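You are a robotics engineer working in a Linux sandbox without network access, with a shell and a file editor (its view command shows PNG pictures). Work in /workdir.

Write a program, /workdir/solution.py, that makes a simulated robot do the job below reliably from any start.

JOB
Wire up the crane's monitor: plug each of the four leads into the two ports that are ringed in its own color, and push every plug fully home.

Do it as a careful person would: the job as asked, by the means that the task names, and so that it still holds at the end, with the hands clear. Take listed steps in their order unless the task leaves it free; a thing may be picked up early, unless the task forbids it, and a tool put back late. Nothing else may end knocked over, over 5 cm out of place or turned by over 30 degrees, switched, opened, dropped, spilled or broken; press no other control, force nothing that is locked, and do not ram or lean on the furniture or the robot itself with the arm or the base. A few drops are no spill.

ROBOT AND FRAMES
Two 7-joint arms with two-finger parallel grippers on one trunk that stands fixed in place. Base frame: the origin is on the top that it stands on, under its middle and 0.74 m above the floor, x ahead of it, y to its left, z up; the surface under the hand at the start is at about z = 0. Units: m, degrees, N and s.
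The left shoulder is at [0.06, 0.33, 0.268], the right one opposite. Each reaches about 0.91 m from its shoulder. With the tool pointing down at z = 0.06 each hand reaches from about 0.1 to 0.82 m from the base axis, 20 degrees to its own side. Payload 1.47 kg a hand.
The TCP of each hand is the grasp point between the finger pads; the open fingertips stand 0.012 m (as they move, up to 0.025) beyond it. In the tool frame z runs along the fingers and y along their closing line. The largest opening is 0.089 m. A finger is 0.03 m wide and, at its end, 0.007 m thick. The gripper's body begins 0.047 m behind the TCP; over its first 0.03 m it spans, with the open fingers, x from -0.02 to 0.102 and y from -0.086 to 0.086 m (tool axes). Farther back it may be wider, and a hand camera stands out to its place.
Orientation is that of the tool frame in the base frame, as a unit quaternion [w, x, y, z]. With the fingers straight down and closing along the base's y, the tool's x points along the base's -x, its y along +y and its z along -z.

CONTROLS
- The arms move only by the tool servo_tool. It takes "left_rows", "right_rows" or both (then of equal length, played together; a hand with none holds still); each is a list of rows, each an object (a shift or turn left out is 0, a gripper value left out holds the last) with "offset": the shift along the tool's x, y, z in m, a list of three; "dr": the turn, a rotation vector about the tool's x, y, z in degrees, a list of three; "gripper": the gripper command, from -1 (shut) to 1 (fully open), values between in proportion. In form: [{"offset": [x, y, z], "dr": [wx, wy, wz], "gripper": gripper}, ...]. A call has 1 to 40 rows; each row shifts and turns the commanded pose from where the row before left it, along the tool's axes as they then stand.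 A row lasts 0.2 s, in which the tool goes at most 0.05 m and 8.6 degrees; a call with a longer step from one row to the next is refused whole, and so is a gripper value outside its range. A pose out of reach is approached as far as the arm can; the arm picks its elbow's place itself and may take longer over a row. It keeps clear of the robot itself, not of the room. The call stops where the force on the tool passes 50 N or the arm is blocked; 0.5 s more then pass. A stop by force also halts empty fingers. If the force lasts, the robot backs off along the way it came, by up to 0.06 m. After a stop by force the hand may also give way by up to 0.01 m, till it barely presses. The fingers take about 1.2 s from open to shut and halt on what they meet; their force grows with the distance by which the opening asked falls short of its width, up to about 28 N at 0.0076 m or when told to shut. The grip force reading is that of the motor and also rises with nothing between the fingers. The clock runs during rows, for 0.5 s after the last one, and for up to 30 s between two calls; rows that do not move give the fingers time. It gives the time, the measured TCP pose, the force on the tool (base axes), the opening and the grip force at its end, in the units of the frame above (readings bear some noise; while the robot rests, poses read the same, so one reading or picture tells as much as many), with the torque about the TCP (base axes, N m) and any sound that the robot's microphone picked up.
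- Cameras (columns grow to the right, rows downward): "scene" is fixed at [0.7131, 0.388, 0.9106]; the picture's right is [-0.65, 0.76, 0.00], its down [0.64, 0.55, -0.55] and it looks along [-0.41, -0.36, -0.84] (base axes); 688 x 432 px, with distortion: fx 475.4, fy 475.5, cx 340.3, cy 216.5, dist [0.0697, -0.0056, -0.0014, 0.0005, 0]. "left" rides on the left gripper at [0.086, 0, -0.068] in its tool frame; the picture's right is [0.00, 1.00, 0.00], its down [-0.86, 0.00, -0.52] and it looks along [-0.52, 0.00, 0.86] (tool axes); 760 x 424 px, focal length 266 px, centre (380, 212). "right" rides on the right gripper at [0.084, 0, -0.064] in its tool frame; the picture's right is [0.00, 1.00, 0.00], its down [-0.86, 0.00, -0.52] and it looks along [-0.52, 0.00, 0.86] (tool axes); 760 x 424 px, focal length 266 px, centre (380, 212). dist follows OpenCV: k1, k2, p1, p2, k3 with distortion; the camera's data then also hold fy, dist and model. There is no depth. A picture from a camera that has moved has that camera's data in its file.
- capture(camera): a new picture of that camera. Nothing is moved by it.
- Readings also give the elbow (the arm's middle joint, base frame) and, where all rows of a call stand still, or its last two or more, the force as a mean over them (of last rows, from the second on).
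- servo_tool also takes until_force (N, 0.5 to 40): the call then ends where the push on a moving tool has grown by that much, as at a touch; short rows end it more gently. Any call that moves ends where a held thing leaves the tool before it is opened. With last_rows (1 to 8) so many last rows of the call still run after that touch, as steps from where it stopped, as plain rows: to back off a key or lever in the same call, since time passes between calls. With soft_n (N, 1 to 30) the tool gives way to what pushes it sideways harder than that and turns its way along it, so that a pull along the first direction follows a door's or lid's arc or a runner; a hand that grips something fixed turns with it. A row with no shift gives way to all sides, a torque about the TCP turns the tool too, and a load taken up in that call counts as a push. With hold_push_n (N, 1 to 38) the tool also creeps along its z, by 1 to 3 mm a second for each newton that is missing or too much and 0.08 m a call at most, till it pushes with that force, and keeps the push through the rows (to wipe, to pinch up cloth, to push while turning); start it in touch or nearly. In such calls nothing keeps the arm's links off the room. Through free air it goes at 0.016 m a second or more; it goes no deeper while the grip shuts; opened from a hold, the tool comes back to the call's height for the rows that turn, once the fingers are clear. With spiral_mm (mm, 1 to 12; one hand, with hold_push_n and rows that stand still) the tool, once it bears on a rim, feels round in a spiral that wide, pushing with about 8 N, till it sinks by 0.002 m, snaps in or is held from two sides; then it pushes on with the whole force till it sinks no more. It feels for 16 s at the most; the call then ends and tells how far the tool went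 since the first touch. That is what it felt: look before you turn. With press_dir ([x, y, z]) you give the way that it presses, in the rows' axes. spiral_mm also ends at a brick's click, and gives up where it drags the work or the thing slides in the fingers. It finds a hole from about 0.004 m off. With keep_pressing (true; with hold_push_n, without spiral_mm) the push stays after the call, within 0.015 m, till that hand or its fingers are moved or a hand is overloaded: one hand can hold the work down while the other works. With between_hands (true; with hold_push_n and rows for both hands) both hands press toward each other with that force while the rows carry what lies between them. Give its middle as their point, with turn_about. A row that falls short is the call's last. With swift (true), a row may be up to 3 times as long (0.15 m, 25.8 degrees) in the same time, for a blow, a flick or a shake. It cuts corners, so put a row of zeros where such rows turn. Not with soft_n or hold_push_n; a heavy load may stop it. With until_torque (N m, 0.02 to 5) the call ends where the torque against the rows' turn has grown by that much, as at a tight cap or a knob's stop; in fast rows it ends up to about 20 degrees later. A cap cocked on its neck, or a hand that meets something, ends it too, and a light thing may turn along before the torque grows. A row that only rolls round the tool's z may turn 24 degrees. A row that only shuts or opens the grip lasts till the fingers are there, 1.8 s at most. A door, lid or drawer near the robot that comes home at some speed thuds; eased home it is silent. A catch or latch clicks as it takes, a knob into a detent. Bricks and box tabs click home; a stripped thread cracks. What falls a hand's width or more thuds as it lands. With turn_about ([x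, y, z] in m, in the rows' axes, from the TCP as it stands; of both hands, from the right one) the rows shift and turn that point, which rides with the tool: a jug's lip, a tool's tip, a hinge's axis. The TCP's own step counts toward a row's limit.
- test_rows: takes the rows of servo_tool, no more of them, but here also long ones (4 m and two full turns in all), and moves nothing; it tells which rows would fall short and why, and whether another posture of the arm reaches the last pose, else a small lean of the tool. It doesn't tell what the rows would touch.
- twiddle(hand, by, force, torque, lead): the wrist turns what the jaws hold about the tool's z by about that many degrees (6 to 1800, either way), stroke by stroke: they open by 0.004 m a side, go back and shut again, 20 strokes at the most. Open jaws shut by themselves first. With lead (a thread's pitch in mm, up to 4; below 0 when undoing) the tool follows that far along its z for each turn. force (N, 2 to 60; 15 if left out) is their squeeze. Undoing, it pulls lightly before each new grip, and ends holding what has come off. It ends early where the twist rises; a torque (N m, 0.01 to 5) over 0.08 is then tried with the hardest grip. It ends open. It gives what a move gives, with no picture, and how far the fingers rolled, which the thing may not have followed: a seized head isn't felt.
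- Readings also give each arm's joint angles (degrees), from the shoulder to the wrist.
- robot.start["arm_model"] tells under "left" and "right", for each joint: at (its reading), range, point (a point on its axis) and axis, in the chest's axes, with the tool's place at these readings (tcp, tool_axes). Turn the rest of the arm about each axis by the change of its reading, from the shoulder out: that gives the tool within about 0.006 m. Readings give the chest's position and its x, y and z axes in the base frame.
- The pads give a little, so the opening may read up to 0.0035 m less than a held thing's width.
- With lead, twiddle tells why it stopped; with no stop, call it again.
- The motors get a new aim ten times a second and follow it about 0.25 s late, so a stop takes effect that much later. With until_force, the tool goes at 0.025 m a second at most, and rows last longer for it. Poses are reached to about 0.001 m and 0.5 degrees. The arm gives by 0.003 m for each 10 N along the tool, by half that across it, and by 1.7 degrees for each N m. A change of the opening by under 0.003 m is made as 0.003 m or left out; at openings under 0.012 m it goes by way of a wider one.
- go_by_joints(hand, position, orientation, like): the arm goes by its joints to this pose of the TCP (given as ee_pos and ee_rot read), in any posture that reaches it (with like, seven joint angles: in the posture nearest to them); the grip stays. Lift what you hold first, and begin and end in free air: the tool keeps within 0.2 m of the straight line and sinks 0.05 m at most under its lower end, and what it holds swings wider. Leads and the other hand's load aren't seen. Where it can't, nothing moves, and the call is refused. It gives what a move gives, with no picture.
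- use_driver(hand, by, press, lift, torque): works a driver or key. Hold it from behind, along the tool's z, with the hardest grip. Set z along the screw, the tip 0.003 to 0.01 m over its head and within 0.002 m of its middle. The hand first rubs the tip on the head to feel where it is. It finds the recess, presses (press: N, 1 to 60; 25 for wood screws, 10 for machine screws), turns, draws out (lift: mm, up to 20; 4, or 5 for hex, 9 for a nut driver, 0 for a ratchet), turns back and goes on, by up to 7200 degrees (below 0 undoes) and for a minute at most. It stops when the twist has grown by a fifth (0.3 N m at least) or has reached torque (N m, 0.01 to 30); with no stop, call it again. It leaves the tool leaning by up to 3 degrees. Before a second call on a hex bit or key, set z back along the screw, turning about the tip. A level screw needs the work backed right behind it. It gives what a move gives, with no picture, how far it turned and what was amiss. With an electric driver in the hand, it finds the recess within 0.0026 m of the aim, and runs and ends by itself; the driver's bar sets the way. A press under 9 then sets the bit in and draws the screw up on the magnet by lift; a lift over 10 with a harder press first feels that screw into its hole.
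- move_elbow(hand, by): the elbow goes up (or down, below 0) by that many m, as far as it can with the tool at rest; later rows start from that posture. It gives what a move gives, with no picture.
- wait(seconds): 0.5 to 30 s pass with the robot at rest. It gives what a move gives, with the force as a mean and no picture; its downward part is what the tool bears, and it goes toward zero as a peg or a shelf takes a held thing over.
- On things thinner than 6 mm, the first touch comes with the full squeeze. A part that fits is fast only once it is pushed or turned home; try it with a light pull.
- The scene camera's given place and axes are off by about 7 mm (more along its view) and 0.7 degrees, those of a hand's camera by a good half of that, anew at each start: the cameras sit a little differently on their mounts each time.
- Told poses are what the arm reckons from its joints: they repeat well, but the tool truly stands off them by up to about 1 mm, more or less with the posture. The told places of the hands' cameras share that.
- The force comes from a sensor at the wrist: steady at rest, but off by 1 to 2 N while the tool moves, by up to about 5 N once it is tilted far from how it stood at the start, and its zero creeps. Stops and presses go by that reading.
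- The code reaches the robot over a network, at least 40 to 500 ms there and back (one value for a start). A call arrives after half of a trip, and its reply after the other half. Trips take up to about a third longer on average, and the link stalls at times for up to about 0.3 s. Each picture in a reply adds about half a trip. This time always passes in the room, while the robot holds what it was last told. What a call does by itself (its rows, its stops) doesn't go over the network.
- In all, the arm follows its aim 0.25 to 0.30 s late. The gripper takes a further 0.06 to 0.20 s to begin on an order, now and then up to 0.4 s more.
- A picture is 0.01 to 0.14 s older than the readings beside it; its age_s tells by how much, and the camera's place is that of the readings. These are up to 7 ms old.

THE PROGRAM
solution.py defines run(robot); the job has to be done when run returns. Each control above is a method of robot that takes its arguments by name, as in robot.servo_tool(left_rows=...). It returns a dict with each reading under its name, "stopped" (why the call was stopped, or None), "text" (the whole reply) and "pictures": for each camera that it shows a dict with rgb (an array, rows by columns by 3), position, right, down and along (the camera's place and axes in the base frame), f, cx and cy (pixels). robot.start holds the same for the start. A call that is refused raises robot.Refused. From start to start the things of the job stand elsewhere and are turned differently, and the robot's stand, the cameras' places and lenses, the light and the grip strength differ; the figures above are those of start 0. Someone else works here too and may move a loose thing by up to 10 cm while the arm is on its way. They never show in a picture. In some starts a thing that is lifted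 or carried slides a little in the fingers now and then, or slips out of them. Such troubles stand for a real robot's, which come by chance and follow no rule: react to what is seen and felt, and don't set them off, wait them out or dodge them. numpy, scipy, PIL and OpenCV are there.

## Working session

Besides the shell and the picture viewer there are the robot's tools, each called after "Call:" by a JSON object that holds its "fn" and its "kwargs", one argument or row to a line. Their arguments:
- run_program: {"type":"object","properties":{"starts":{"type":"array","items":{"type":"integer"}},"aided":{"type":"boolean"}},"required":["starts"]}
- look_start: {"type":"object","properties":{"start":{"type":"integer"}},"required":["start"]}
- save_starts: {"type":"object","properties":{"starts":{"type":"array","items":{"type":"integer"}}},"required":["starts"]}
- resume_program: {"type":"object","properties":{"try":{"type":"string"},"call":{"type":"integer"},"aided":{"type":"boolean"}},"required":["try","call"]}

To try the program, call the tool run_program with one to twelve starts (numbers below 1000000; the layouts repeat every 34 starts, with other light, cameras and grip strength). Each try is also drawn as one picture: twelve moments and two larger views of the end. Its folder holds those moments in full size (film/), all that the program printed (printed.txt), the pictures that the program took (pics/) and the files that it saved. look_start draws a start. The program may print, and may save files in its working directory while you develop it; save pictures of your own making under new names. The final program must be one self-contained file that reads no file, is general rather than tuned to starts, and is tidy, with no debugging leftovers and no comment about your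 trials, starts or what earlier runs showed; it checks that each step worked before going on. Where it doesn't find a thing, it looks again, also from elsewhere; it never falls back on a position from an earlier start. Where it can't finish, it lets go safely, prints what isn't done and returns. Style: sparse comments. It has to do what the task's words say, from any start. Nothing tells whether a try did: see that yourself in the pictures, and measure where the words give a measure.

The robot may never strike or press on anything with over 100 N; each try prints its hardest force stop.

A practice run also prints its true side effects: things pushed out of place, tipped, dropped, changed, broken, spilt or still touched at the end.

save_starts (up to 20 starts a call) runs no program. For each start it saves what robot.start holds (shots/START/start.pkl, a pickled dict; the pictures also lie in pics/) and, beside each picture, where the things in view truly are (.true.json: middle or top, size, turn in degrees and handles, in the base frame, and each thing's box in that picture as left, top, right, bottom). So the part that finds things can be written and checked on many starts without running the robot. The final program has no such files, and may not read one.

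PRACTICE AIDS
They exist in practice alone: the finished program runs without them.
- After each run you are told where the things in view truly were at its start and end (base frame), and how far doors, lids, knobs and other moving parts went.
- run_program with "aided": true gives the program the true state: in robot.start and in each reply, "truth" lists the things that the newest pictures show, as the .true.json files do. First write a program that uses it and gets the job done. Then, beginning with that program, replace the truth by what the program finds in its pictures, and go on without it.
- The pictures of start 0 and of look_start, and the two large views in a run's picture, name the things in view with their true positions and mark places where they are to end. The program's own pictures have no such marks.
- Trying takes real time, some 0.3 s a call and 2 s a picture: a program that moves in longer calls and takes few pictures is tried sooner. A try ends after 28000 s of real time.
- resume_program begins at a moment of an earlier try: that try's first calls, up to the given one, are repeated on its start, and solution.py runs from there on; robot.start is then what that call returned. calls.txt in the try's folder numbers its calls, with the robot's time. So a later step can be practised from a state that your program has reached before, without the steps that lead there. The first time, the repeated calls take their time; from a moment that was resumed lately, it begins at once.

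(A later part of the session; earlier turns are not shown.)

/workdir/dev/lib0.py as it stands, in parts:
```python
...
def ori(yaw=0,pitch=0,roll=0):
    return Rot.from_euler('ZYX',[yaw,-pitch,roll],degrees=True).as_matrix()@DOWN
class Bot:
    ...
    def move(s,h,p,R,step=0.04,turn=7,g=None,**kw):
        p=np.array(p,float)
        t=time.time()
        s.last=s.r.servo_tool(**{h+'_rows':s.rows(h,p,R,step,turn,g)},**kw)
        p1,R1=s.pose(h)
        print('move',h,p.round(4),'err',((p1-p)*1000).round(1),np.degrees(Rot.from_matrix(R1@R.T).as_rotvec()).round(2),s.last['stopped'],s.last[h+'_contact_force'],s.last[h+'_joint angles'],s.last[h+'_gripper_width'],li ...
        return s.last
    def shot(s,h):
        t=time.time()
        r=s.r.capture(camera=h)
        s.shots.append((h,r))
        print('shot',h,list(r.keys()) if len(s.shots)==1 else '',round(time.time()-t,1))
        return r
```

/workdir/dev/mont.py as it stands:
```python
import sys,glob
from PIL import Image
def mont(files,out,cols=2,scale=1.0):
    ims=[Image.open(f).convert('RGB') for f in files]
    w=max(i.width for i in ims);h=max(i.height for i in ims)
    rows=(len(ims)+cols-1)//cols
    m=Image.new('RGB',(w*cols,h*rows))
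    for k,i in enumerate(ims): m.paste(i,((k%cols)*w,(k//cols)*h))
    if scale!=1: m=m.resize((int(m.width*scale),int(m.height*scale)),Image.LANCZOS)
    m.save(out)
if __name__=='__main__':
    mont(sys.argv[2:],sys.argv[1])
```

Call:
{"fn": "run_program", "kwargs": {
  "starts": [0],
  "aided": true
}}

```text
start 0: the program ran to its end; ended at 178 s after 160 calls; force stops 0; side effects: none; picture: runs/003_start0/film.png
truly, at the start (base frame, m): yellow lead middle [0.276, 0.354, 0.003]; yellow plug middle [0.383, 0.391, 0.006], turned -92.0 degrees; yellow plug middle [0.381, 0.311, 0.006], turned -92.0 degrees; red lead middle [0.23, 0.12, 0.002]; red plug middle [0.376, 0.203, 0.006], turned -103.0 degrees; red plug middle [0.322, -0.021, 0.006], turned -103.0 degrees; blue lead middle [0.27, -0.099, 0.003]; blue plug middle [0.384, -0.064, 0.006], turned -95.0 degrees; blue plug middle [0.376, -0.154, 0.006], turned -95.0 degrees; green lead middle [0.264, -0.286, 0.003]; green plug middle [0.357, -0.217, 0.006], turned -74.0 degrees; green plug middle [0.38, -0.293, 0.006], turned -74.0 degrees
truly, at the end (base frame, m): yellow lead middle [0.276, 0.354, 0.003]; yellow plug middle [0.383, 0.391, 0.006], turned -92.0 degrees; yellow plug middle [0.381, 0.311, 0.006], turned -92.0 degrees; red lead middle [0.23, 0.12, 0.002]; red plug middle [0.376, 0.203, 0.006], turned -103.0 degrees; red plug middle [0.322, -0.021, 0.006], turned -103.0 degrees; blue lead middle [0.27, -0.099, 0.003]; blue plug middle [0.384, -0.064, 0.006], turned -95.0 degrees; blue plug middle [0.376, -0.154, 0.006], turned -95.0 degrees; green lead middle [0.264, -0.286, 0.003]; green plug middle [0.357, -0.217, 0.006], turned -74.0 degrees; green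 plug middle [0.38, -0.293, 0.006], turned -74.0 degrees
-0.23  0.23] None [0.4, 0.3, -0.7] [90.8, -86.1, -59.1, 158.5, -59.9, 97.4, -108.0] 0.0888 [] t 155.7 1.4
TEST right [0.3, -0.25, 0.03] 60 {'stopped': None, 'text': 'every row is in reach', 'every row is in reach': '', 'pictures': {}}
move right [ 0.3  -0.25  0.06] err [-0.5 -0.5  0.3] [0.07 0.57 0.  ] None [0.1, 0.1, -0.3] [89.0, -95.2, -80.1, 163.8, -81.4, 97.9, -167.1] 0.0888 [] t 158.1 1.1
[0.1071, -0.6229, 0.2501]
move right [ 0.3  -0.25  0.15] err [-0.5  0.3  0.3] [ 0.11 -0.46 -0.23] None [0.2, 0.3, -0.3] [90.7, -86.7, -58.9, 158.5, -60.1, 97.5, -107.6] 0.0888 [] t 160.5 1.1
TEST right [0.3, -0.25, 0.03] -80 {'stopped': None, 'text': 'every row is in reach', 'every row is in reach': '', 'pictures': {}}
move right [ 0.3  -0.25  0.06] err [-0.3 -0.3  0.2] [-0.35  0.29  0.14] None [0.1, 0.2, -0.1] [84.4, -72.3, -77.5, 164.9, -73.2, 76.5, -31.0] 0.0888 [] t 163.5 1.3
[0.084, -0.6091, 0.368]
move right [0.25 0.1  0.15] err [0.3 0.4 2.1] [ 0.11 -0.23  0.11] None [0.3, 0.5, -0.3] [170.8, -62.3, -83.5, 118.5, -62.8, 82.3, -71.0] 0.0888 [] t 166.5 1.8
TEST right [0.25, 0.1, 0.03] 36 {'stopped': None, 'text': 'every row is in reach', 'every row is in reach': '', 'pictures': {}}
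move right [0.25 0.1  0.06] err [-0.9 -0.4 -0.5] [-0.04  0.11 -0.25] None [0.3, 0.3, -0.2] [173.1, -70.9, -93.1, 122.0, -75.0, 77.4, -102.9] 0.0888 [] t 168.3 0.8
[0.3423, -0.3112, 0.361]
move right [0.25 0.1  0.15] err [ 0.4 -0.2  0.7] [ 0.11  0.11 -0.11] None [0.2, 0.5, -0.4] [170.6, -62.1, -83.8, 118.7, -62.5, 81.8, -71.1] 0.0888 [] t 170.1 0.8
TEST right [0.25, 0.1, 0.03] -36 {'stopped': None, 'text': 'every row is in reach', 'every row is in reach': '', 'pictures': {}}
move right [0.25 0.1  0.06] err [0.  0.1 0.1] [ 0.11 -0.4   0.11] None [0.2, 0.2, -0.5] [173.8, -62.5, -97.0, 122.6, -69.8, 70.1, -33.0] 0.0888 [] t 171.9 0.8
[0.3271, -0.3069, 0.3971]
move right [ 0.25 -0.2   0.15] err [ 1.  -0.1 -0.4] [0.23 0.34 0.46] None [0.1, 0.3, 0.1] [101.7, -87.2, -56.5, 161.8, -56.8, 97.1, -93.9] 0.0888 [] t 174.4 1.1
TEST right [0.25, -0.2, 0.03] 36 {'stopped': None, 'text': 'every row is in reach', 'every row is in reach': '', 'pictures': {}}
move right [ 0.25 -0.2   0.06] err [-0.2 -0.3  0.2] [-0.07  0.22 -0.36] None [0.1, 0.2, 0.1] [98.7, -92.2, -78.8, 168.5, -79.4, 94.6, -128.3] 0.0888 [] t 176.2 0.8
[0.1551, -0.6121, 0.2672]
move right [ 0.3 -0.2  0.2] err [-0.2  0.6  0.5] [-0.34 -0.23 -0.23] None [0.3, 0.6, -0.6] [106.9, -81.8, -53.2, 149.3, -53.9, 100.5, -97.5] 0.0888 [] t 178.0 0.8
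```

```bash
cd /workdir; grep -v '^shot' runs/003_start0/printed.txt | cut -c1-200 | sed 's/None//' | awk 'NR<=62 || (NR>75)' | cut -c1-180 | head -100;  cd runs/003_start0/pics; python3 ../../../dev/mont.py /tmp/m.png $(ls *_left.png | sed -n 8,13p)
```

```text
move right [ 0.3 -0.4  0.3] err [-0.4 -0.2 -0.6] [ 0.23  0.   -0.11]  [-0.2, 0.4, -0.1] [39.9, -60.7, -33.4, 140.6, -28.6, 94.7, -160.6] 0.0888 [] t 2.0 0.9
move left [0.4  0.3  0.12] err [-0.7  0.2  0.3] [-0.02  0.18  0.11]  [-0.2, -0.4, -0.2] [41.1, -34.6, -47.7, 167.5, -65.8, 24.3, -128.0] 0.0888 [] t 4.2 0.9
move left [0.4  0.24 0.11] err [-0.3 -0.7  0. ] [-0.   -0.18 -0.13]  [0.1, 0.0, 0.1] [49.7, -20.9, -32.9, 159.9, -50.5, 32.3, -95.7] 0.0888 [] t 6.7 0.6
move left [0.4  0.36 0.11] err [-0.8  0.2  0. ] [-0.07  0.02 -0.12]  [0.1, -0.3, 0.3] [45.7, -43.4, -67.9, 163.5, -58.1, 31.6, -171.4] 0.0888 [] t 9.8 0.9
move left [0.36 0.3  0.1 ] err [-0.1  0.1 -0.2] [0.11 0.11 0.11]  [0.2, 0.2, 0.0] [57.2, -32.4, -55.2, 158.5, -36.6, 47.9, -146.7] 0.0888 [] t 12.5 0.7
move left [0.34 0.3  0.16] err [ 0.3 -0.1  0.2] [-0.25  0.09  0.36]  [0.1, 0.2, -0.3] [43.8, -50.4, -25.3, 168.9, -50.8, 57.9, -123.7] 0.0888 [] t 15.1 0.7
move left [0.41 0.3  0.09] err [ 0.2 -0.4  0.5] [ 0.14 -0.14 -0.  ]  [0.5, 0.1, 0.3] [58.2, -26.4, -79.3, 162.1, -102.6, 4.4, -106.6] 0.0888 [] t 17.7 0.7
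move left [0.4  0.13 0.12] err [-1.  -0.8  0.2] [-0.2   0.04 -0.16]  [0.0, -0.2, 0.3] [79.0, -18.5, -48.0, 154.8, -62.2, 29.1, -96.6] 0.0888 [] t 20.4 0.7
move left [0.4  0.07 0.11] err [ 0.8 -0.4  0.3] [0.57 0.18 0.21]  [0.1, 0.0, 0.2] [87.6, -0.1, -44.0, 140.8, -32.7, 36.9, -85.2] 0.0888 [] t 22.9 0.6
move left [0.4  0.19 0.11] err [-0.6  0.4 -0.5] [-0.12 -0.22 -0.14]  [0.1, 0.1, 0.0] [74.2, -29.4, -61.1, 160.2, -61.3, 25.8, -133.9] 0.0888 [] t 26.0 0.8
move left [0.36 0.13 0.1 ] err [ 0.5 -0.4  1.2] [-0.11  0.11 -0.11]  [0.1, -0.1, -0.3] [98.6, -19.4, -66.3, 148.3, -26.4, 43.0, -126.6] 0.0888 [] t 28.9 0.8
move left [0.34 0.13 0.16] err [-0.4 -0.1 -0.6] [-0.42  0.13 -0.02]  [0.1, 0.0, -0.4] [86.9, -24.5, -36.3, 149.7, -46.0, 60.5, -97.0] 0.0888 [] t 31.4 0.7
move left [0.41 0.13 0.09] err [-0.3  1.4  0.5] [ 0.28 -0.27 -0.07]  [-0.1, -0.2, 0.3] [76.4, -5.6, -56.9, 152.3, -103.1, 4.5, -62.7] 0.0888 [] t 34.0 0.7
move left [ 0.4  -0.02  0.12] err [1.4 0.6 0.4] [-0.41  0.04  0.26]  [0.3, 0.0, -0.1] [88.3, 6.5, -38.7, 135.8, -34.5, 26.8, -99.9] 0.0888 [] t 37.3 0.9
move left [ 0.4  -0.08  0.11] err [ 0.6 -0.5 -0.3] [0.13 0.08 0.13]  [0.1, -0.5, -0.4] [89.2, 22.6, -34.9, 115.6, -10.4, 43.2, -90.7] 0.0888 [] t 39.8 0.6
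move left [0.4  0.04 0.11] err [-0.2 -0.7  0.4] [-0.02 -0.22  0.01]  [0.0, 0.0, 0.1] [79.5, -2.1, -39.3, 147.1, -28.3, 17.4, -134.2] 0.0888 [] t 43.7 1.1
move left [ 0.36 -0.02  0.1 ] err [-0.2 -0.4  0. ] [0.   0.23 0.  ]  [0.1, 0.0, 0.1] [81.0, 10.8, -32.0, 128.6, 8.6, 42.6, -136.9] 0.0888 [] t 46.6 0.7
move left [ 0.34 -0.02  0.16] err [ 0.2  0.2 -0.1] [0.14 0.14 0.08]  [0.3, 0.0, -0.4] [93.3, 4.8, -31.9, 125.6, -26.1, 57.7, -100.4] 0.0888 [] t 49.1 0.6
move left [ 0.41 -0.02  0.09] err [0.1 0.2 0.3] [-0.05 -0.15 -0.17]  [0.2, -0.3, -0.1] [92.4, 13.3, -50.4, 140.6, -57.0, 3.5, -81.3] 0.0888 [] t 51.8 0.7
move left [0.39 0.38 0.15] err [-1.6 -0.5  0.1] [-0.34 -0.34  0.  ]  [0.1, 0.3, 0.1] [57.9, -45.7, -62.5, 148.2, -44.2, 64.8, -153.2] 0.0888 [] t 55.7 1.2
TEST left [0.39, 0.38, 0.03] -36 {'stopped': , 'text': 'every row is in reach', 'every row is in reach': '', 'pictures': {}}
move left [0.39 0.38 0.06] err [-0.2  1.3  0. ] [0.36 0.37 0.25]  [0.2, -0.4, -0.1] [73.6, -58.9, -85.1, 149.9, -69.3, 66.3, -175.5] 0.0888 [] t 58.3 1.0
[0.0399, 0.5831, 0.4226]
move left [0.33 0.48 0.15] err [ 0.4  0.1 -0.3] [ 0.   -0.46  0.  ]  [-0.1, 0.0, 0.0] [42.7, -63.6, -63.9, 150.7, -55.2, 78.3, -163.9] 0.0888 [] t 60.9 1.0
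TEST left [0.33, 0.48, 0.03] -30 {'stopped': , 'text': 'left hand would fall short: row 4, 5 (row 4: joint 7 at its end (1 is at the shoulder); short by 0.007 m and 2.0 degrees; an
move left [0.33 0.48 0.06] err [ 0.2 -1.  18.2] [0.03 0.11 5.99]  [0.3, 0.0, -0.1] [59.4, -115.7, -74.3, 152.4, -89.0, 119.9, -175.6] 0.0888 [] t 63.5 1.0
[-0.034, 0.588, 0.154]
move left [0.41 0.53 0.15] err [0.1 0.1 1. ] [-0.11  0.34  0.  ]  [-0.2, -0.1, -0.2] [73.2, -93.5, -67.7, 129.9, -77.7, 109.6, -155.4] 0.0888 [] t 64.9 0.6
TEST left [0.41, 0.53, 0.03] -10 {'stopped': , 'text': 'every row is in reach', 'every row is in reach': '', 'pictures': {}}
move left [0.41 0.53 0.06] err [-0.5 -0.3 -0.7] [ 0.33 -0.14  0.13]  [0.0, 0.1, 0.0] [68.1, -96.8, -81.6, 135.6, -89.2, 100.7, -166.6] 0.0888 [] t 66.1 0.5
[-0.0011, 0.6199, 0.2411]
move left [0.3  0.25 0.15] err [-1.2  0.5  1. ] [-0.11 -0.11  0.11]  [-0.2, 0.1, -0.2] [90.5, -86.2, -58.9, 158.3, -59.5, 97.3, -108.1] 0.0888 [] t 68.4 1.3
TEST left [0.3, 0.25, 0.03] -60 {'stopped': , 'text': 'every row is in reach', 'every row is in reach': '', 'pictures': {}}
move left [0.3  0.25 0.06] err [-0.2  0.8  0. ] [ 0.07  0.35 -0.51]  [0.1, 0.0, 0.1] [88.9, -95.2, -80.2, 163.8, -81.7, 97.9, -167.6] 0.0888 [] t 70.8 1.0
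[0.1059, 0.624, 0.2499]
move left [0.3  0.25 0.15] err [-0.2  0.3 -0.3] [-0.34 -0.34  0.34]  [0.1, 0.1, -0.4] [90.6, -87.0, -59.2, 158.5, -60.3, 97.7, -107.7] 0.0888 [] t 73.2 1.0
TEST left [0.3, 0.25, 0.03] 80 {'stopped': , 'text': 'every row is in reach', 'every row is in reach': '', 'pictures': {}}
move left [0.3  0.25 0.06] err [-0.1  0.5 -0.7] [ 0.1   0.24 -0.14]  [-0.2, 0.1, 0.1] [84.2, -72.8, -77.8, 164.9, -73.6, 76.7, -31.0] 0.0888 [] t 76.2 1.3
[0.083, 0.6102, 0.365]
move left [ 0.25 -0.1   0.15] err [-0.6 -1.  -0.2] [ 0.34 -0.34 -0.23]  [0.4, -0.1, 0.0] [171.4, -62.8, -83.7, 118.3, -63.2, 82.8, -70.8] 0.0888 [] t 79.2 1.3
TEST left [0.25, -0.1, 0.03] -36 {'stopped': , 'text': 'every row is in reach', 'every row is in reach': '', 'pictures': {}}
move left [ 0.25 -0.1   0.06] err [ 0.1  0.  -0.5] [-0.22  0.07 -0.  ]  [0.0, 0.0, -0.2] [172.9, -71.5, -92.9, 122.1, -75.6, 77.7, -103.0] 0.0888 [] t 81.0 0.8
[0.343, 0.3129, 0.3589]
move left [ 0.25 -0.1   0.15] err [0.7 1.  0.8] [-0.34  0.11  0.46]  [-0.3, -0.2, 0.0] [170.4, -62.7, -83.4, 118.9, -63.0, 82.1, -70.5] 0.0888 [] t 82.8 0.8
TEST left [0.25, -0.1, 0.03] 36 {'stopped': , 'text': 'every row is in reach', 'every row is in reach': '', 'pictures': {}}
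move left [ 0.25 -0.1   0.06] err [-0.7 -0.4  0. ] [ 0.62 -0.04 -0.11]  [0.1, -0.2, -0.2] [174.4, -62.3, -97.3, 121.9, -68.9, 70.7, -33.4] 0.0888 [] t 84.6 0.8
[0.326, 0.304, 0.3981]
move left [0.25 0.2  0.15] err [ 0.8  0.6 -1.6] [-0.57 -0.11 -0.23]  [-0.2, -0.3, -0.3] [101.1, -88.0, -56.6, 162.3, -57.4, 97.1, -93.9] 0.0888 [] t 87.0 1.4
TEST left [0.25, 0.2, 0.03] -36 {'stopped': , 'text': 'every row is in reach', 'every row is in reach': '', 'pictures': {}}
move left [0.25 0.2  0.06] err [-0.5  0.2  0.1] [ 0.36  0.   -0.  ]  [-0.3, 0.0, -0.1] [99.0, -92.3, -78.7, 168.5, -79.4, 94.8, -128.2] 0.0888 [] t 88.9 0.8
[0.1569, 0.611, 0.267]
move left [0.3 0.2 0.2] err [0.8 0.2 0. ] [0.11 0.23 0.23]  [-0.1, -0.3, -0.4] [106.7, -81.9, -53.5, 149.1, -53.9, 100.6, -97.9] 0.0888 [] t 90.7 0.8
move left [0.3 0.4 0.3] err [ 0.2  0.6 -0.5] [-0.23  0.11  0.  ]  [0.5, -0.3, -0.1] [87.3, -93.5, -35.6, 134.6, -47.5, 128.2, -124.4] 0.0888 [] t 92.6 1.1
move right [ 0.4  -0.23  0.12] err [-0.7  0.  -0.5] [-0.07  0.4   0.34]  [-0.5, -0.2, 0.1] [43.1, -25.4, -32.6, 165.2, -57.9, 20.9, -117.8] 0.0888 [] t 94.5 0.8
move right [ 0.4  -0.17  0.11] err [0.  0.  0.2] [ 0.02 -0.18  0.02]  [-0.4, -0.1, -0.1] [50.3, -12.5, -20.6, 154.1, -41.3, 32.2, -90.8] 0.0888 [] t 97.0 0.6
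move right [ 0.4  -0.29  0.11] err [-0.5  0.3  0.8] [-0.09 -0.13 -0.14]  [-0.5, 0.1, 0.1] [47.7, -33.3, -55.2, 165.7, -50.8, 23.4, -161.6] 0.0888 [] t 100.2 0.9
move right [ 0.36 -0.23  0.1 ] err [ 0.3 -0.1  0.1] [0.   0.   0.34]  [0.3, 0.2, 0.0] [62.4, -23.8, -46.7, 156.9, -25.6, 42.8, -142.7] 0.0888 [] t 102.9 0.7
move right [ 0.34 -0.23  0.16] err [-0.2  0.2 -0.1] [-0.28 -0.34 -0.05]  [-0.8, -0.4, -0.4] [43.0, -57.8, -39.7, 174.6, -39.2, 37.0, -142.7] 0.0888 [] t 105.4 0.6
move right [ 0.41 -0.23  0.09] err [ 0.4  0.3 -0.3] [ 0.3   0.2  -0.11]  [0.0, -0.6, 0.2] [27.4, -12.2, -10.6, 160.9, -77.1, 20.3, -89.0] 0.0888 [] t 107.9 0.6
move right [ 0.4  -0.08  0.12] err [ 0.   0.4 -0.6] [-0.45  0.04 -0.1 ]  [-0.2, -0.9, 0.0] [41.9, -6.9, -3.0, 150.1, -44.2, 23.3, -102.2] 0.0888 [] t 110.5 0.7
move right [ 0.4  -0.02  0.11] err [-0.3  0.2 -0.4] [ 0.03  0.16 -0.23]  [0.7, -0.6, 0.1] [46.1, 5.9, 2.5, 133.3, -31.3, 39.4, -82.0] 0.0888 [] t 113.0 0.6
move right [ 0.4  -0.14  0.11] err [-0.3 -0.3 -0.6] [ 0.02 -0.22 -0.01]  [-0.7, -0.1, -0.2] [42.2, -12.8, -15.8, 159.9, -25.1, 13.5, -150.4] 0.0888 [] t 116.2 1.0
move right [ 0.33 -0.48  0.15] err [-1.   0.3  1.1] [-0.34  0.11 -0.34]  [0.2, 0.0, -0.6] [43.1, -63.8, -63.5, 150.5, -55.1, 79.3, -163.2] 0.0888 [] t 148.5 0.9
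TEST right [0.33, -0.48, 0.03] 30 {'stopped': , 'text': 'right hand would fall short: row 4, 5 (row 4: joint 7 at its end (1 is at the shoulder); short by 0.007 m and 2.0 degrees; 
move right [ 0.33 -0.48  0.06] err [ 0.7  1.5 18.8] [ 0.11  0.03 -5.99]  [0.2, -0.1, -0.3] [59.6, -115.7, -74.2, 152.2, -88.9, 119.9, -175.5] 0.0888 [] t 150.5 0.9
[-0.033, -0.5891, 0.154]
move right [ 0.41 -0.53  0.15] err [ 0.  -0.3 -0.1] [-0.23  0.11  0.  ]  [0.2, 0.3, -0.3] [73.1, -94.0, -67.6, 130.4, -78.4, 109.7, -155.3] 0.0888 [] t 152.1 0.8
TEST right [0.41, -0.53, 0.03] 10 {'stopped': , 'text': 'every row is in reach', 'every row is in reach': '', 'pictures': {}}
move right [ 0.41 -0.53  0.06] err [ 0.4  0.4 -0.4] [ 0.34  0.03 -0.24]  [0.3, 0.2, -0.5] [68.4, -96.8, -81.6, 135.0, -88.6, 100.7, -166.7] 0.0888 [] t 153.5 0.6
[0.001, -0.6201, 0.2411]
move right [ 0.3  -0.25  0.15] err [-1.4  0.2 -0.7] [-0.23 -0.23  0.23]  [0.4, 0.3, -0.7] [90.8, -86.1, -59.1, 158.5, -59.9, 97.4, -108.0] 0.0888 [] t 155.7 1.4
TEST right [0.3, -0.25, 0.03] 60 {'stopped': , 'text': 'every row is in reach', 'every row is in reach': '', 'pictures': {}}
move right [ 0.3  -0.25  0.06] err [-0.5 -0.5  0.3] [0.07 0.57 0.  ]  [0.1, 0.1, -0.3] [89.0, -95.2, -80.1, 163.8, -81.4, 97.9, -167.1] 0.0888 [] t 158.1 1.1
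[0.1071, -0.6229, 0.2501]
move right [ 0.3  -0.25  0.15] err [-0.5  0.3  0.3] [ 0.11 -0.46 -0.23]  [0.2, 0.3, -0.3] [90.7, -86.7, -58.9, 158.5, -60.1, 97.5, -107.6] 0.0888 [] t 160.5 1.1
TEST right [0.3, -0.25, 0.03] -80 {'stopped': , 'text': 'every row is in reach', 'every row is in reach': '', 'pictures': {}}
move right [ 0.3  -0.25  0.06] err [-0.3 -0.3  0.2] [-0.35  0.29  0.14]  [0.1, 0.2, -0.1] [84.4, -72.3, -77.5, 164.9, -73.2, 76.5, -31.0] 0.0888 [] t 163.5 1.3
[0.084, -0.6091, 0.368]
move right [0.25 0.1  0.15] err [0.3 0.4 2.1] [ 0.11 -0.23  0.11]  [0.3, 0.5, -0.3] [170.8, -62.3, -83.5, 118.5, -62.8, 82.3, -71.0] 0.0888 [] t 166.5 1.8
TEST right [0.25, 0.1, 0.03] 36 {'stopped': , 'text': 'every row is in reach', 'every row is in reach': '', 'pictures': {}}
move right [0.25 0.1  0.06] err [-0.9 -0.4 -0.5] [-0.04  0.11 -0.25]  [0.3, 0.3, -0.2] [173.1, -70.9, -93.1, 122.0, -75.0, 77.4, -102.9] 0.0888 [] t 168.3 0.8
[0.3423, -0.3112, 0.361]
move right [0.25 0.1  0.15] err [ 0.4 -0.2  0.7] [ 0.11  0.11 -0.11]  [0.2, 0.5, -0.4] [170.6, -62.1, -83.8, 118.7, -62.5, 81.8, -71.1] 0.0888 [] t 170.1 0.8
TEST right [0.25, 0.1, 0.03] -36 {'stopped': , 'text': 'every row is in reach', 'every row is in reach': '', 'pictures': {}}
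move right [0.25 0.1  0.06] err [0.  0.1 0.1] [ 0.11 -0.4   0.11]  [0.2, 0.2, -0.5] [173.8, -62.5, -97.0, 122.6, -69.8, 70.1, -33.0] 0.0888 [] t 171.9 0.8
[0.3271, -0.3069, 0.3971]
move right [ 0.25 -0.2   0.15] err [ 1.  -0.1 -0.4] [0.23 0.34 0.46]  [0.1, 0.3, 0.1] [101.7, -87.2, -56.5, 161.8, -56.8, 97.1, -93.9] 0.0888 [] t 174.4 1.1
TEST right [0.25, -0.2, 0.03] 36 {'stopped': , 'text': 'every row is in reach', 'every row is in reach': '', 'pictures': {}}
move right [ 0.25 -0.2   0.06] err [-0.2 -0.3  0.2] [-0.07  0.22 -0.36]  [0.1, 0.2, 0.1] [98.7, -92.2, -78.8, 168.5, -79.4, 94.6, -128.3] 0.0888 [] t 176.2 0.8
[0.1551, -0.6121, 0.2672]
move right [ 0.3 -0.2  0.2] err [-0.2  0.6  0.5] [-0.34 -0.23 -0.23]  [0.3, 0.6, -0.6] [106.9, -81.8, -53.2, 149.3, -53.9, 100.5, -97.5] 0.0888 [] t 178.0 0.8
```

View /tmp/m.png

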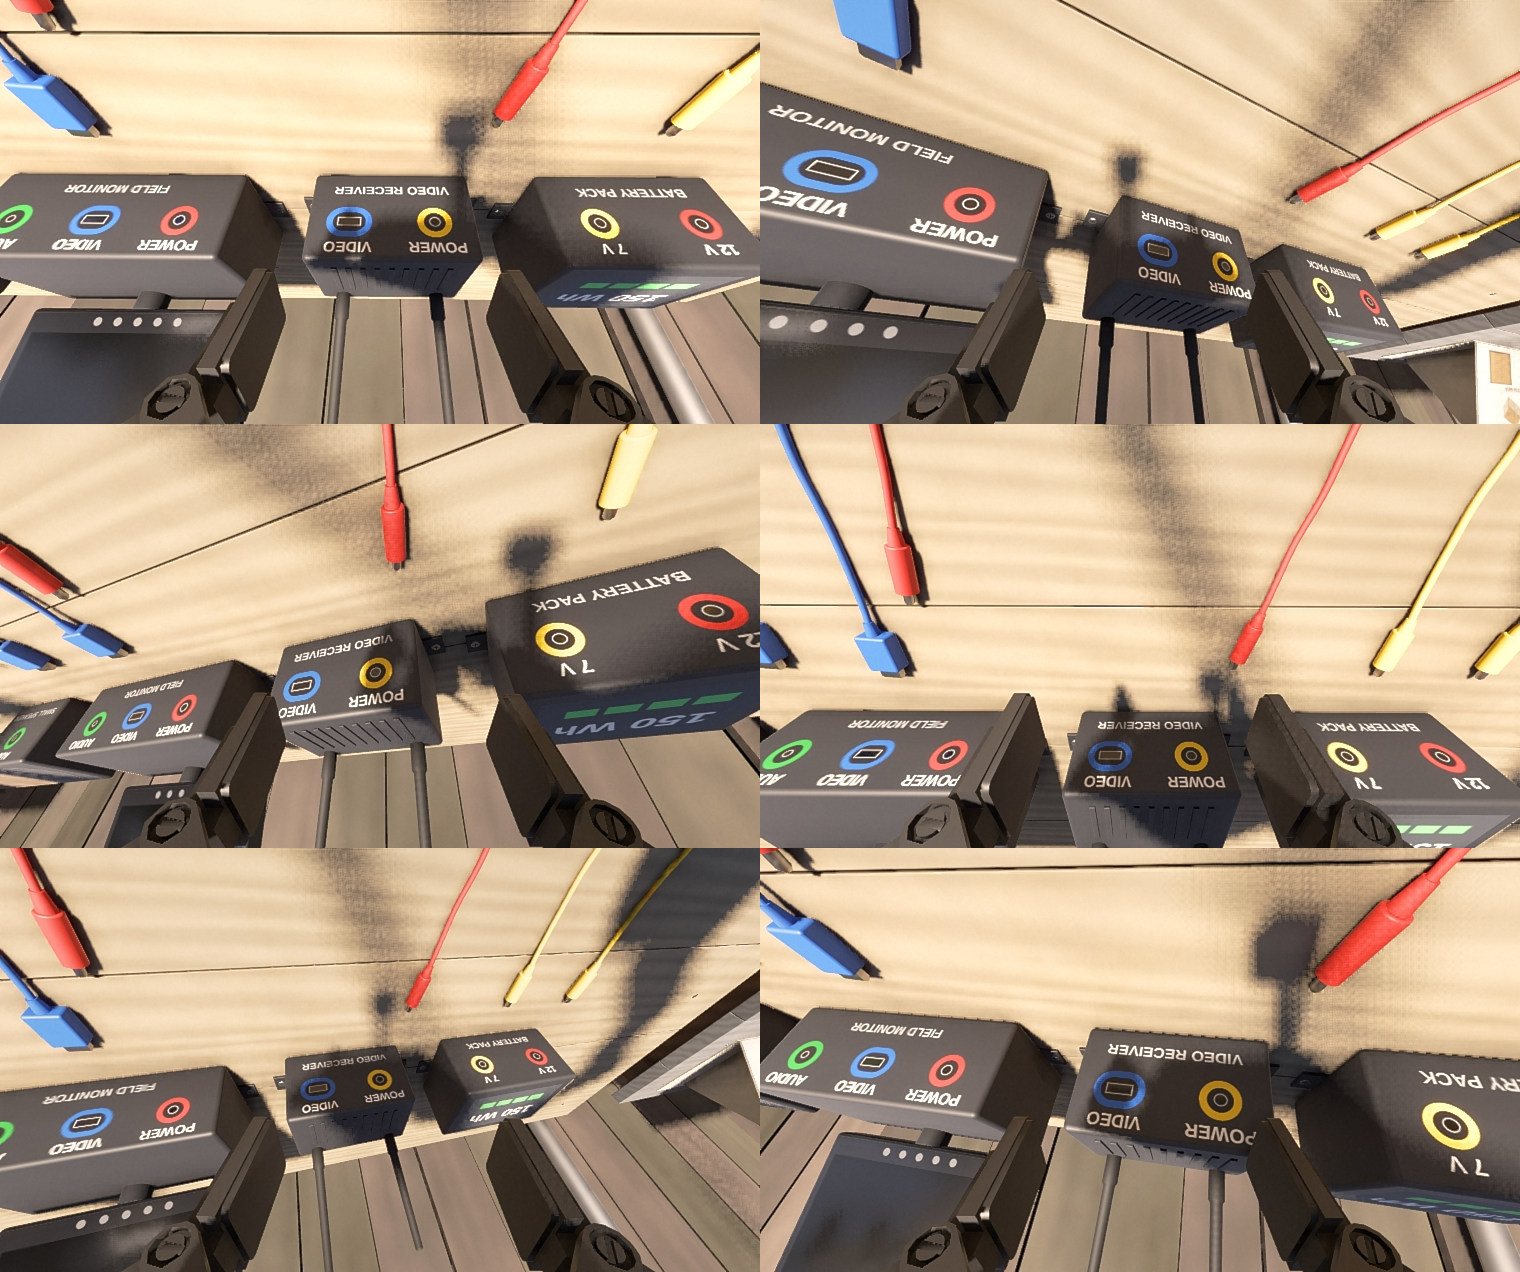

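```bash
cd /workdir; cat > dev/ba1.py <<'EOF'
import numpy as np, cv2, pickle, sys
from scipy.spatial.transform import Rotation as Rot
from scipy.optimize import least_squares
from scipy.ndimage import map_coordinates
HUE={'red':(340,15),'yellow':(35,70),'green':(85,165),'blue':(195,245)}
def rings(rgb):
    hsv=cv2.cvtColor(cv2.GaussianBlur(rgb,(0,0),0.7).astype(np.float32)/255,cv2.COLOR_RGB2HSV)
    out=[]
    for col,(a,b) in HUE.items():
        m=(((hsv[...,0]-a)%360<(b-a)%360)&(hsv[...,1]>0.35)&(hsv[...,2]>0.15)).astype(np.uint8)
        cs,hi=cv2.findContours(m,cv2.RETR_CCOMP,cv2.CHAIN_APPROX_NONE)
        for i,c in enumerate(cs):
            if hi[0,i,3]<0 or len(c)<12: continue
            o=cs[hi[0,i,3]]
            A,a_=cv2.contourArea(o),cv2.contourArea(c)
            if not 0.2<a_/A<0.7: continue
            e=cv2.fitEllipse(o)
            if abs(np.pi*e[1][0]*e[1][1]/4/A-1)>0.05: continue
            M=cv2.moments(c)
            out.append((col,M['m10']/M['m00'],M['m01']/M['m00']))
    return out
def cam(pic,x=np.zeros(10)):
    R=np.array([pic['right'],pic['down'],pic['along']]).T
    U,_,V=np.linalg.svd(R);R=U@V
    return np.array(pic['position'])+R@x[:3],R@Rot.from_rotvec(x[3:6]).as_matrix(),pic['f']*(1+x[6]),np.array([pic['cx']+x[8]*100,pic['cy']+x[9]*100]),x[7]
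def proj(c,P):
    d=(P-c[0])@c[1]; n=d[...,:2]/d[...,2:]
    return c[3]+c[2]*n*(1+c[4]*(n**2).sum(-1,keepdims=True))
def rays(c,uv):
    n=(uv-c[3])/c[2]; m=n.copy()
    if c[4]!=0:
        for _ in range(4): m=n/(1+c[4]*(m**2).sum(-1,keepdims=True))
    return np.concatenate([m,np.ones_like(m[...,:1])],-1)@c[1].T
if __name__=='__main__':
    S=pickle.load(open(sys.argv[1],'rb'))
    for hand in('left','right'):
        V=[s[3] for s in S if s[0]==hand]
        obs=[];ports=[]
        for k,p in enumerate(V):
            c=cam(p)
            for col,u,v in rings(p['rgb']):
                d=rays(c,np.array([u,v]));P=c[0]+d*(0.455-c[0][0])/d[0]
                for j,(cc,Q) in enumerate(ports):
                    if cc==col and np.linalg.norm(P-Q)<0.04: break
                else: ports.append((col,P));j=len(ports)-1
                obs.append((k,j,u,v))
        for free in([0,1,2,3,4,5],[0,1,2,3,4,5,6],[0,1,2,3,4,5,6,7],list(range(10))):
            def res(z):
                x=np.zeros(10);x[free]=z[:len(free)];P=z[len(free):].reshape(-1,3)
                C=[cam(p,x) for p in V]
                return np.concatenate([proj(C[k],P[j])-[u,v] for k,j,u,v in obs])
            r=least_squares(res,np.r_[np.zeros(len(free)),np.array([p[1] for p in ports]).ravel()],loss='soft_l1',x_scale=0.001)
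            print(hand,len(obs),'rms',np.sqrt(np.mean(r.fun**2)).round(3),'t',(r.x[:3]*1000).round(2),'r',np.degrees(r.x[3:6]).round(2),r.x[6:len(free)].round(4))
            if len(free) in(6,8):
                for (col,_),P in sorted(zip(ports,r.x[len(free):].reshape(-1,3)),key=lambda a:a[1][1]): print('   ',col,(P*1000).round(1))
EOF
python3 dev/ba1.py runs/003_start0/shots.pkl
```

```text
left 64 rms 0.174 t [-2.74 -2.37  0.73] r [-0.26  0.06 -0.32] []
    green [ 450.3 -274.3   44.1]
    green [ 450.6 -135.2   43.8]
    blue [450.5 -75.2  44. ]
    red [450.3 -15.1  43.9]
    blue [450.3 104.9  43.9]
    yellow [450.8 164.9  43.7]
    yellow [450.2 279.8  43.8]
    red [449.7 349.8  44.1]
left 64 rms 0.174 t [-2.74 -2.37  0.71] r [-0.26  0.06 -0.32] [0.0001]
left 64 rms 0.174 t [-2.72 -2.39  0.7 ] r [-0.26  0.05 -0.32] [0.0001 0.0001]
    green [ 450.3 -274.3   44. ]
    green [ 450.6 -135.2   43.8]
    blue [450.5 -75.2  43.9]
    red [450.3 -15.1  43.9]
    blue [450.3 104.9  43.9]
    yellow [450.8 164.9  43.7]
    yellow [450.2 279.8  43.8]
    red [449.7 349.8  44. ]
left 64 rms 0.166 t [-3.18 -2.51  0.82] r [-0.2   0.03 -0.31] [-0.0009 -0.     -0.0048 -0.0064]
right 76 rms 0.238 t [  1.86  -2.97 -13.71] r [0.21 0.26 0.18] []
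    green [ 451.5 -274.1   45.6]
    green [ 451.7 -134.2   45.6]
    blue [451.7 -74.1  45.7]
    red [451.8 -14.2  45.8]
    blue [451.9 105.9  45.8]
    yellow [452.7 166.   45.6]
    red [453.  351.9  45.5]
right 76 rms 0.238 t [  1.86  -2.97 -13.69] r [0.21 0.26 0.18] [-0.0001]
right 76 rms 0.237 t [  1.88  -2.98 -13.73] r [0.21 0.25 0.18] [-0.0001  0.0003]
    green [ 451.5 -274.1   45.6]
    green [ 451.8 -134.2   45.6]
    blue [451.7 -74.1  45.7]
    red [451.8 -14.2  45.8]
    blue [451.9 105.9  45.8]
    yellow [452.7 166.   45.6]
    red [453.1 352.   45.4]
right 76 rms 0.208 t [  0.69  -2.71 -14.27] r [0.19 0.2  0.19] [ 0.0014  0.0003 -0.014  -0.0011]
```

```bash
cd /workdir; cat dev/lib0.py > solution.py; cat >> solution.py <<'EOF'
def G(w): return w/0.0445-1
def run(robot):
    b=Bot(robot); h='left'
    def srv(rows,**kw):
        r=b.last=robot.servo_tool(left_rows=rows,**kw)
        extra=[l for l in r['text'].split('\n') if not l.startswith(('left','right','chest','time'))]
        print('  ',r['time'],r['left_ee_pos'],r['left_ee_rot'],'F',r['left_contact_force'],'w',r['left_gripper_width'],r['left_grasp_force'],r['stopped'],extra)
        return r
    b.move('right',[0.30,-0.35,0.3],ori(0,0))
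    b.move(h,[0.36,0.11,0.05],ori(0,0))
    for w in (0.05,0.035,0.021,0.012):
        srv([{'gripper':G(w)}])
        srv([{'offset':[0,0,0.002]}]*20,until_force=2)
        srv([{}]*3)
        srv([{'offset':[0,0,-0.015]}])
    print('small moves')
    for d in ([0,0,0],[0,0,0],[0,0.0003,0],[0,0.0003,0],[0,-0.0003,0],[0,-0.0003,0],[0.0003,0,0],[-0.0003,0,0],[0,0,0.0003],[0,0,0.0003],[0,0,-0.0003],[0,0.002,0],[0,-0.002,0]):
        srv([{'offset':d},{}])
    yaw=-13; a=np.array([np.cos(np.radians(yaw)),np.sin(np.radians(yaw)),0])
    c=np.array([0.376,0.203,0.0])+a*(0.015-0.019)
    b.move(h,c+[0,0,0.06],ori(yaw,0),g=G(0.032)); b.shot(h)
    b.move(h,c+[0,0,0.032],ori(yaw,0)); b.shot(h)
    srv([{'offset':[0,0,0.001]}]*12,until_force=2)
    srv([{'offset':[0,0,-0.002]}]); b.shot(h)
    srv([{'gripper':-1}]); b.shot(h)
    b.move(h,c+[0,0,0.065],ori(yaw,0)); b.shot(h)
    b.move(h,[0.41,0.3498,0.063],ori(0,0)); b.shot(h);b.shot('scene')
    pickle.dump(b.shots,open('shots.pkl','wb'))
EOF
sed -i "s/,s.last\[h+'_joint angles'\],s.last\[h+'_gripper_width'\],list(s.last.get('pictures',{})),'t',s.last\['time'\],round(time.time()-t,1))/,s.last[h+'_gripper_width'])/; s/^        print('shot'.*$//" dev/lib0.py solution.py
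```

```text
(no output)
```

Call:
{"fn": "run_program", "kwargs": {
  "starts": [0],
  "aided": true
}}

```text
start 0: the program ran to its end; ended at 50 s after 45 calls; force stops 0; side effects: mon red lead a is still touched; picture: runs/004_start0/film.png
truly, at the start (base frame, m): yellow lead middle [0.276, 0.354, 0.003]; yellow plug middle [0.383, 0.391, 0.006], turned -92.0 degrees; yellow plug middle [0.381, 0.311, 0.006], turned -92.0 degrees; red lead middle [0.23, 0.12, 0.002]; red plug middle [0.376, 0.203, 0.006], turned -103.0 degrees; red plug middle [0.322, -0.021, 0.006], turned -103.0 degrees; blue lead middle [0.27, -0.099, 0.003]; blue plug middle [0.384, -0.064, 0.006], turned -95.0 degrees; blue plug middle [0.376, -0.154, 0.006], turned -95.0 degrees; green lead middle [0.264, -0.286, 0.003]; green plug middle [0.357, -0.217, 0.006], turned -74.0 degrees; green plug middle [0.38, -0.293, 0.006], turned -74.0 degrees
truly, at the end (base frame, m): yellow lead middle [0.276, 0.354, 0.003]; yellow plug middle [0.383, 0.391, 0.006], turned -92.0 degrees; yellow plug middle [0.381, 0.311, 0.006], turned -92.0 degrees; red lead middle [0.277, 0.199, 0.01]; red plug middle [0.414, 0.35, 0.043], turned -90.0 degrees; red plug middle [0.321, -0.017, 0.006], turned -139.0 degrees; blue lead middle [0.27, -0.099, 0.003]; blue plug middle [0.384, -0.064, 0.006], turned -95.0 degrees; blue plug middle [0.376, -0.154, 0.006], turned -95.0 degrees; green lead middle [0.264, -0.286, 0.003]; green plug middle [0.357, -0.217, 0.006], turned -74.0 degrees; green plug middle [0.38, -0.293, 0.006], turned -74.0 degrees
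; the commanded pose now lies on the row's line, as far along as the tool got"]
   27.0 [0.3599, 0.111, 0.0249] [0.0, 0.0, 1.0, 0.0] F [0.0, -0.3, 0.1] w 0.012 0.0 None []
   27.8 [0.3598, 0.1106, 0.0397] [0.001, 0.0, 1.0, 0.0] F [0.0, -0.1, 0.1] w 0.012 0.0 None []
small moves
   28.8 [0.3599, 0.1106, 0.0396] [0.0, 0.0, 1.0, 0.0] F [-0.1, -0.1, 0.1] w 0.012 0.0 None []
   29.8 [0.3599, 0.1106, 0.0396] [0.0, 0.0, 1.0, 0.0] F [-0.1, -0.1, 0.3] w 0.012 0.1 None []
   30.7 [0.3599, 0.1106, 0.0396] [0.0, 0.0, 1.0, 0.0] F [0.0, -0.1, 0.2] w 0.012 0.1 None []
   31.7 [0.3599, 0.1106, 0.0396] [0.0, 0.0, 1.0, 0.0] F [0.0, 0.0, 0.1] w 0.012 0.0 None []
   32.7 [0.3599, 0.1106, 0.0396] [0.0, 0.0, 1.0, 0.0] F [0.0, -0.1, 0.0] w 0.012 0.0 None []
   33.7 [0.3599, 0.1106, 0.0396] [0.0, 0.0, 1.0, 0.0] F [0.0, 0.0, 0.0] w 0.012 0.1 None []
   34.7 [0.3599, 0.1106, 0.0396] [0.0, 0.0, 1.0, 0.0] F [0.1, 0.0, 0.1] w 0.012 0.1 None []
   35.7 [0.3598, 0.1106, 0.0396] [0.0, 0.0, 1.0, 0.0] F [0.0, -0.2, 0.1] w 0.012 0.0 None []
   36.6 [0.3599, 0.1106, 0.0396] [0.0, 0.0, 1.0, 0.0] F [0.0, -0.2, 0.1] w 0.012 0.1 None []
   37.6 [0.3599, 0.1106, 0.0396] [0.0, 0.0, 1.0, 0.0] F [0.0, 0.0, 0.2] w 0.012 0.1 None []
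   38.6 [0.3599, 0.1106, 0.0396] [0.0, 0.0, 1.0, 0.0] F [0.0, -0.1, 0.1] w 0.012 0.1 None []
   39.6 [0.3601, 0.1125, 0.0395] [0.0, 0.0, 1.0, 0.0] F [-0.1, 0.1, 0.1] w 0.012 0.1 None []
   40.6 [0.3599, 0.111, 0.0396] [0.0, 0.0, 1.0, 0.0] F [0.1, -0.1, -0.1] w 0.012 0.1 None []
move left [0.3721 0.2039 0.06  ] err [0.3 0.  0.6] [-0.11  0.01  0.03] None [0.1, -0.2, 0.4] 0.0321
move left [0.3721 0.2039 0.032 ] err [-0.5  0.  -0.4] [0.01 0.11 0.03] None [0.0, 0.1, -0.2] 0.0321
   45.1 [0.3717, 0.2038, 0.0246] [0.0, 0.113, 0.994, 0.0] F [0.2, -0.1, 0.6] w 0.0321 0.0 stopped in row 9 (left hand): the force on the tool changed by as much as was asked; the commanded pose now lies on the row's line, as far along as the tool got ["stopped in row 9 (left hand): the force on the tool changed by as much as was asked; the commanded pose now lies on the row's line, as far along as the tool got"]
   45.9 [0.3718, 0.204, 0.0265] [0.0, 0.113, 0.994, 0.0] F [0.3, -0.1, -0.1] w 0.0321 0.0 None []
   47.6 [0.3718, 0.204, 0.0264] [0.0, 0.113, 0.994, 0.0] F [0.3, -0.1, -0.1] w 0.012 28.5 None []
move left [0.3721 0.2039 0.065 ] err [-0.4  0.1 -0.2] [0.   0.   0.03] None [0.0, 0.1, -0.4] 0.012
move left [0.41   0.3498 0.063 ] err [ 0.5 -0.1  0.9] [ 0.11 -0.11 -0.34] None [0.1, -0.4, -0.2] 0.012
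```

```bash
cd /workdir; d=$(ls -d runs/* | tail -1); head -28 $d/printed.txt | cut -c1-220; cd $d/pics; python3 ../../../dev/mont.py /tmp/m.png $(ls *_left.png | tail -6)
```

```text
move right [ 0.3  -0.35  0.3 ] err [-0.3 -0.5 -0.9] [ 0.23  0.   -0.11] None [0.0, -0.2, -0.4] 0.0888
move left [0.36 0.11 0.05] err [-0.4  0.8 -0.1] [0.23 0.23 0.11] None [-0.1, 0.2, -0.5] 0.0888
   5.4 [0.3595, 0.1107, 0.0498] [-0.001, 0.0, 1.0, 0.001] F [0.0, 0.0, -0.1] w 0.0501 0.0 None []
   9.0 [0.36, 0.111, 0.0227] [-0.001, 0.0, 1.0, 0.001] F [0.0, -0.1, 0.7] w 0.0501 0.1 stopped in row 16 (left hand): the force on the tool changed by as much as was asked; the commanded pose now lies on the row's line, 
   10.2 [0.3599, 0.1109, 0.0227] [-0.001, 0.0, 1.0, 0.001] F [0.2, -0.1, 0.5] w 0.0501 0.1 None []
   11.0 [0.3595, 0.111, 0.0376] [0.0, 0.0, 1.0, 0.001] F [0.2, 0.1, 0.1] w 0.0501 0.0 None []
   12.4 [0.3596, 0.1109, 0.0376] [0.0, 0.0, 1.0, 0.001] F [0.3, 0.1, 0.1] w 0.0348 0.1 None []
   14.7 [0.3601, 0.1102, 0.0244] [0.0, 0.0, 1.0, 0.001] F [0.0, 0.3, 1.2] w 0.0348 0.1 stopped in row 9 (left hand): the force on the tool changed by as much as was asked; the commanded pose now lies on the row's line, a
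   15.8 [0.3601, 0.1102, 0.0244] [0.0, 0.0, 1.0, 0.001] F [0.2, -0.2, 0.6] w 0.0348 0.3 None []
   16.6 [0.36, 0.1112, 0.0395] [0.0, 0.0, 1.0, 0.0] F [0.2, -0.2, -0.2] w 0.0348 0.0 None []
   17.8 [0.3599, 0.1111, 0.0395] [0.0, 0.0, 1.0, 0.0] F [0.2, -0.2, -0.2] w 0.0207 0.0 None []
   20.2 [0.3603, 0.1104, 0.0251] [0.0, 0.0, 1.0, 0.001] F [-0.1, -0.1, 0.3] w 0.0207 0.0 stopped in row 9 (left hand): the force on the tool changed by as much as was asked; the commanded pose now lies on the row's line,
   21.4 [0.3603, 0.1106, 0.0251] [0.0, 0.0, 1.0, 0.0] F [0.0, 0.0, 0.2] w 0.0207 0.0 None []
   22.2 [0.3602, 0.1109, 0.0401] [0.0, 0.0, 1.0, 0.0] F [0.1, 0.0, -0.2] w 0.0207 0.1 None []
   23.4 [0.3602, 0.1109, 0.0401] [0.0, 0.0, 1.0, 0.0] F [0.0, 0.0, -0.2] w 0.012 0.0 None []
   25.8 [0.3599, 0.111, 0.0249] [0.0, 0.0, 1.0, 0.0] F [0.1, -0.2, 0.3] w 0.012 0.0 stopped in row 9 (left hand): the force on the tool changed by as much as was asked; the commanded pose now lies on the row's line, as f
   27.0 [0.3599, 0.111, 0.0249] [0.0, 0.0, 1.0, 0.0] F [0.0, -0.3, 0.1] w 0.012 0.0 None []
   27.8 [0.3598, 0.1106, 0.0397] [0.001, 0.0, 1.0, 0.0] F [0.0, -0.1, 0.1] w 0.012 0.0 None []
small moves
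   28.8 [0.3599, 0.1106, 0.0396] [0.0, 0.0, 1.0, 0.0] F [-0.1, -0.1, 0.1] w 0.012 0.0 None []
   29.8 [0.3599, 0.1106, 0.0396] [0.0, 0.0, 1.0, 0.0] F [-0.1, -0.1, 0.3] w 0.012 0.1 None []
   30.7 [0.3599, 0.1106, 0.0396] [0.0, 0.0, 1.0, 0.0] F [0.0, -0.1, 0.2] w 0.012 0.1 None []
   31.7 [0.3599, 0.1106, 0.0396] [0.0, 0.0, 1.0, 0.0] F [0.0, 0.0, 0.1] w 0.012 0.0 None []
   32.7 [0.3599, 0.1106, 0.0396] [0.0, 0.0, 1.0, 0.0] F [0.0, -0.1, 0.0] w 0.012 0.0 None []
   33.7 [0.3599, 0.1106, 0.0396] [0.0, 0.0, 1.0, 0.0] F [0.0, 0.0, 0.0] w 0.012 0.1 None []
   34.7 [0.3599, 0.1106, 0.0396] [0.0, 0.0, 1.0, 0.0] F [0.1, 0.0, 0.1] w 0.012 0.1 None []
   35.7 [0.3598, 0.1106, 0.0396] [0.0, 0.0, 1.0, 0.0] F [0.0, -0.2, 0.1] w 0.012 0.0 None []
   36.6 [0.3599, 0.1106, 0.0396] [0.0, 0.0, 1.0, 0.0] F [0.0, -0.2, 0.1] w 0.012 0.1 None []
```

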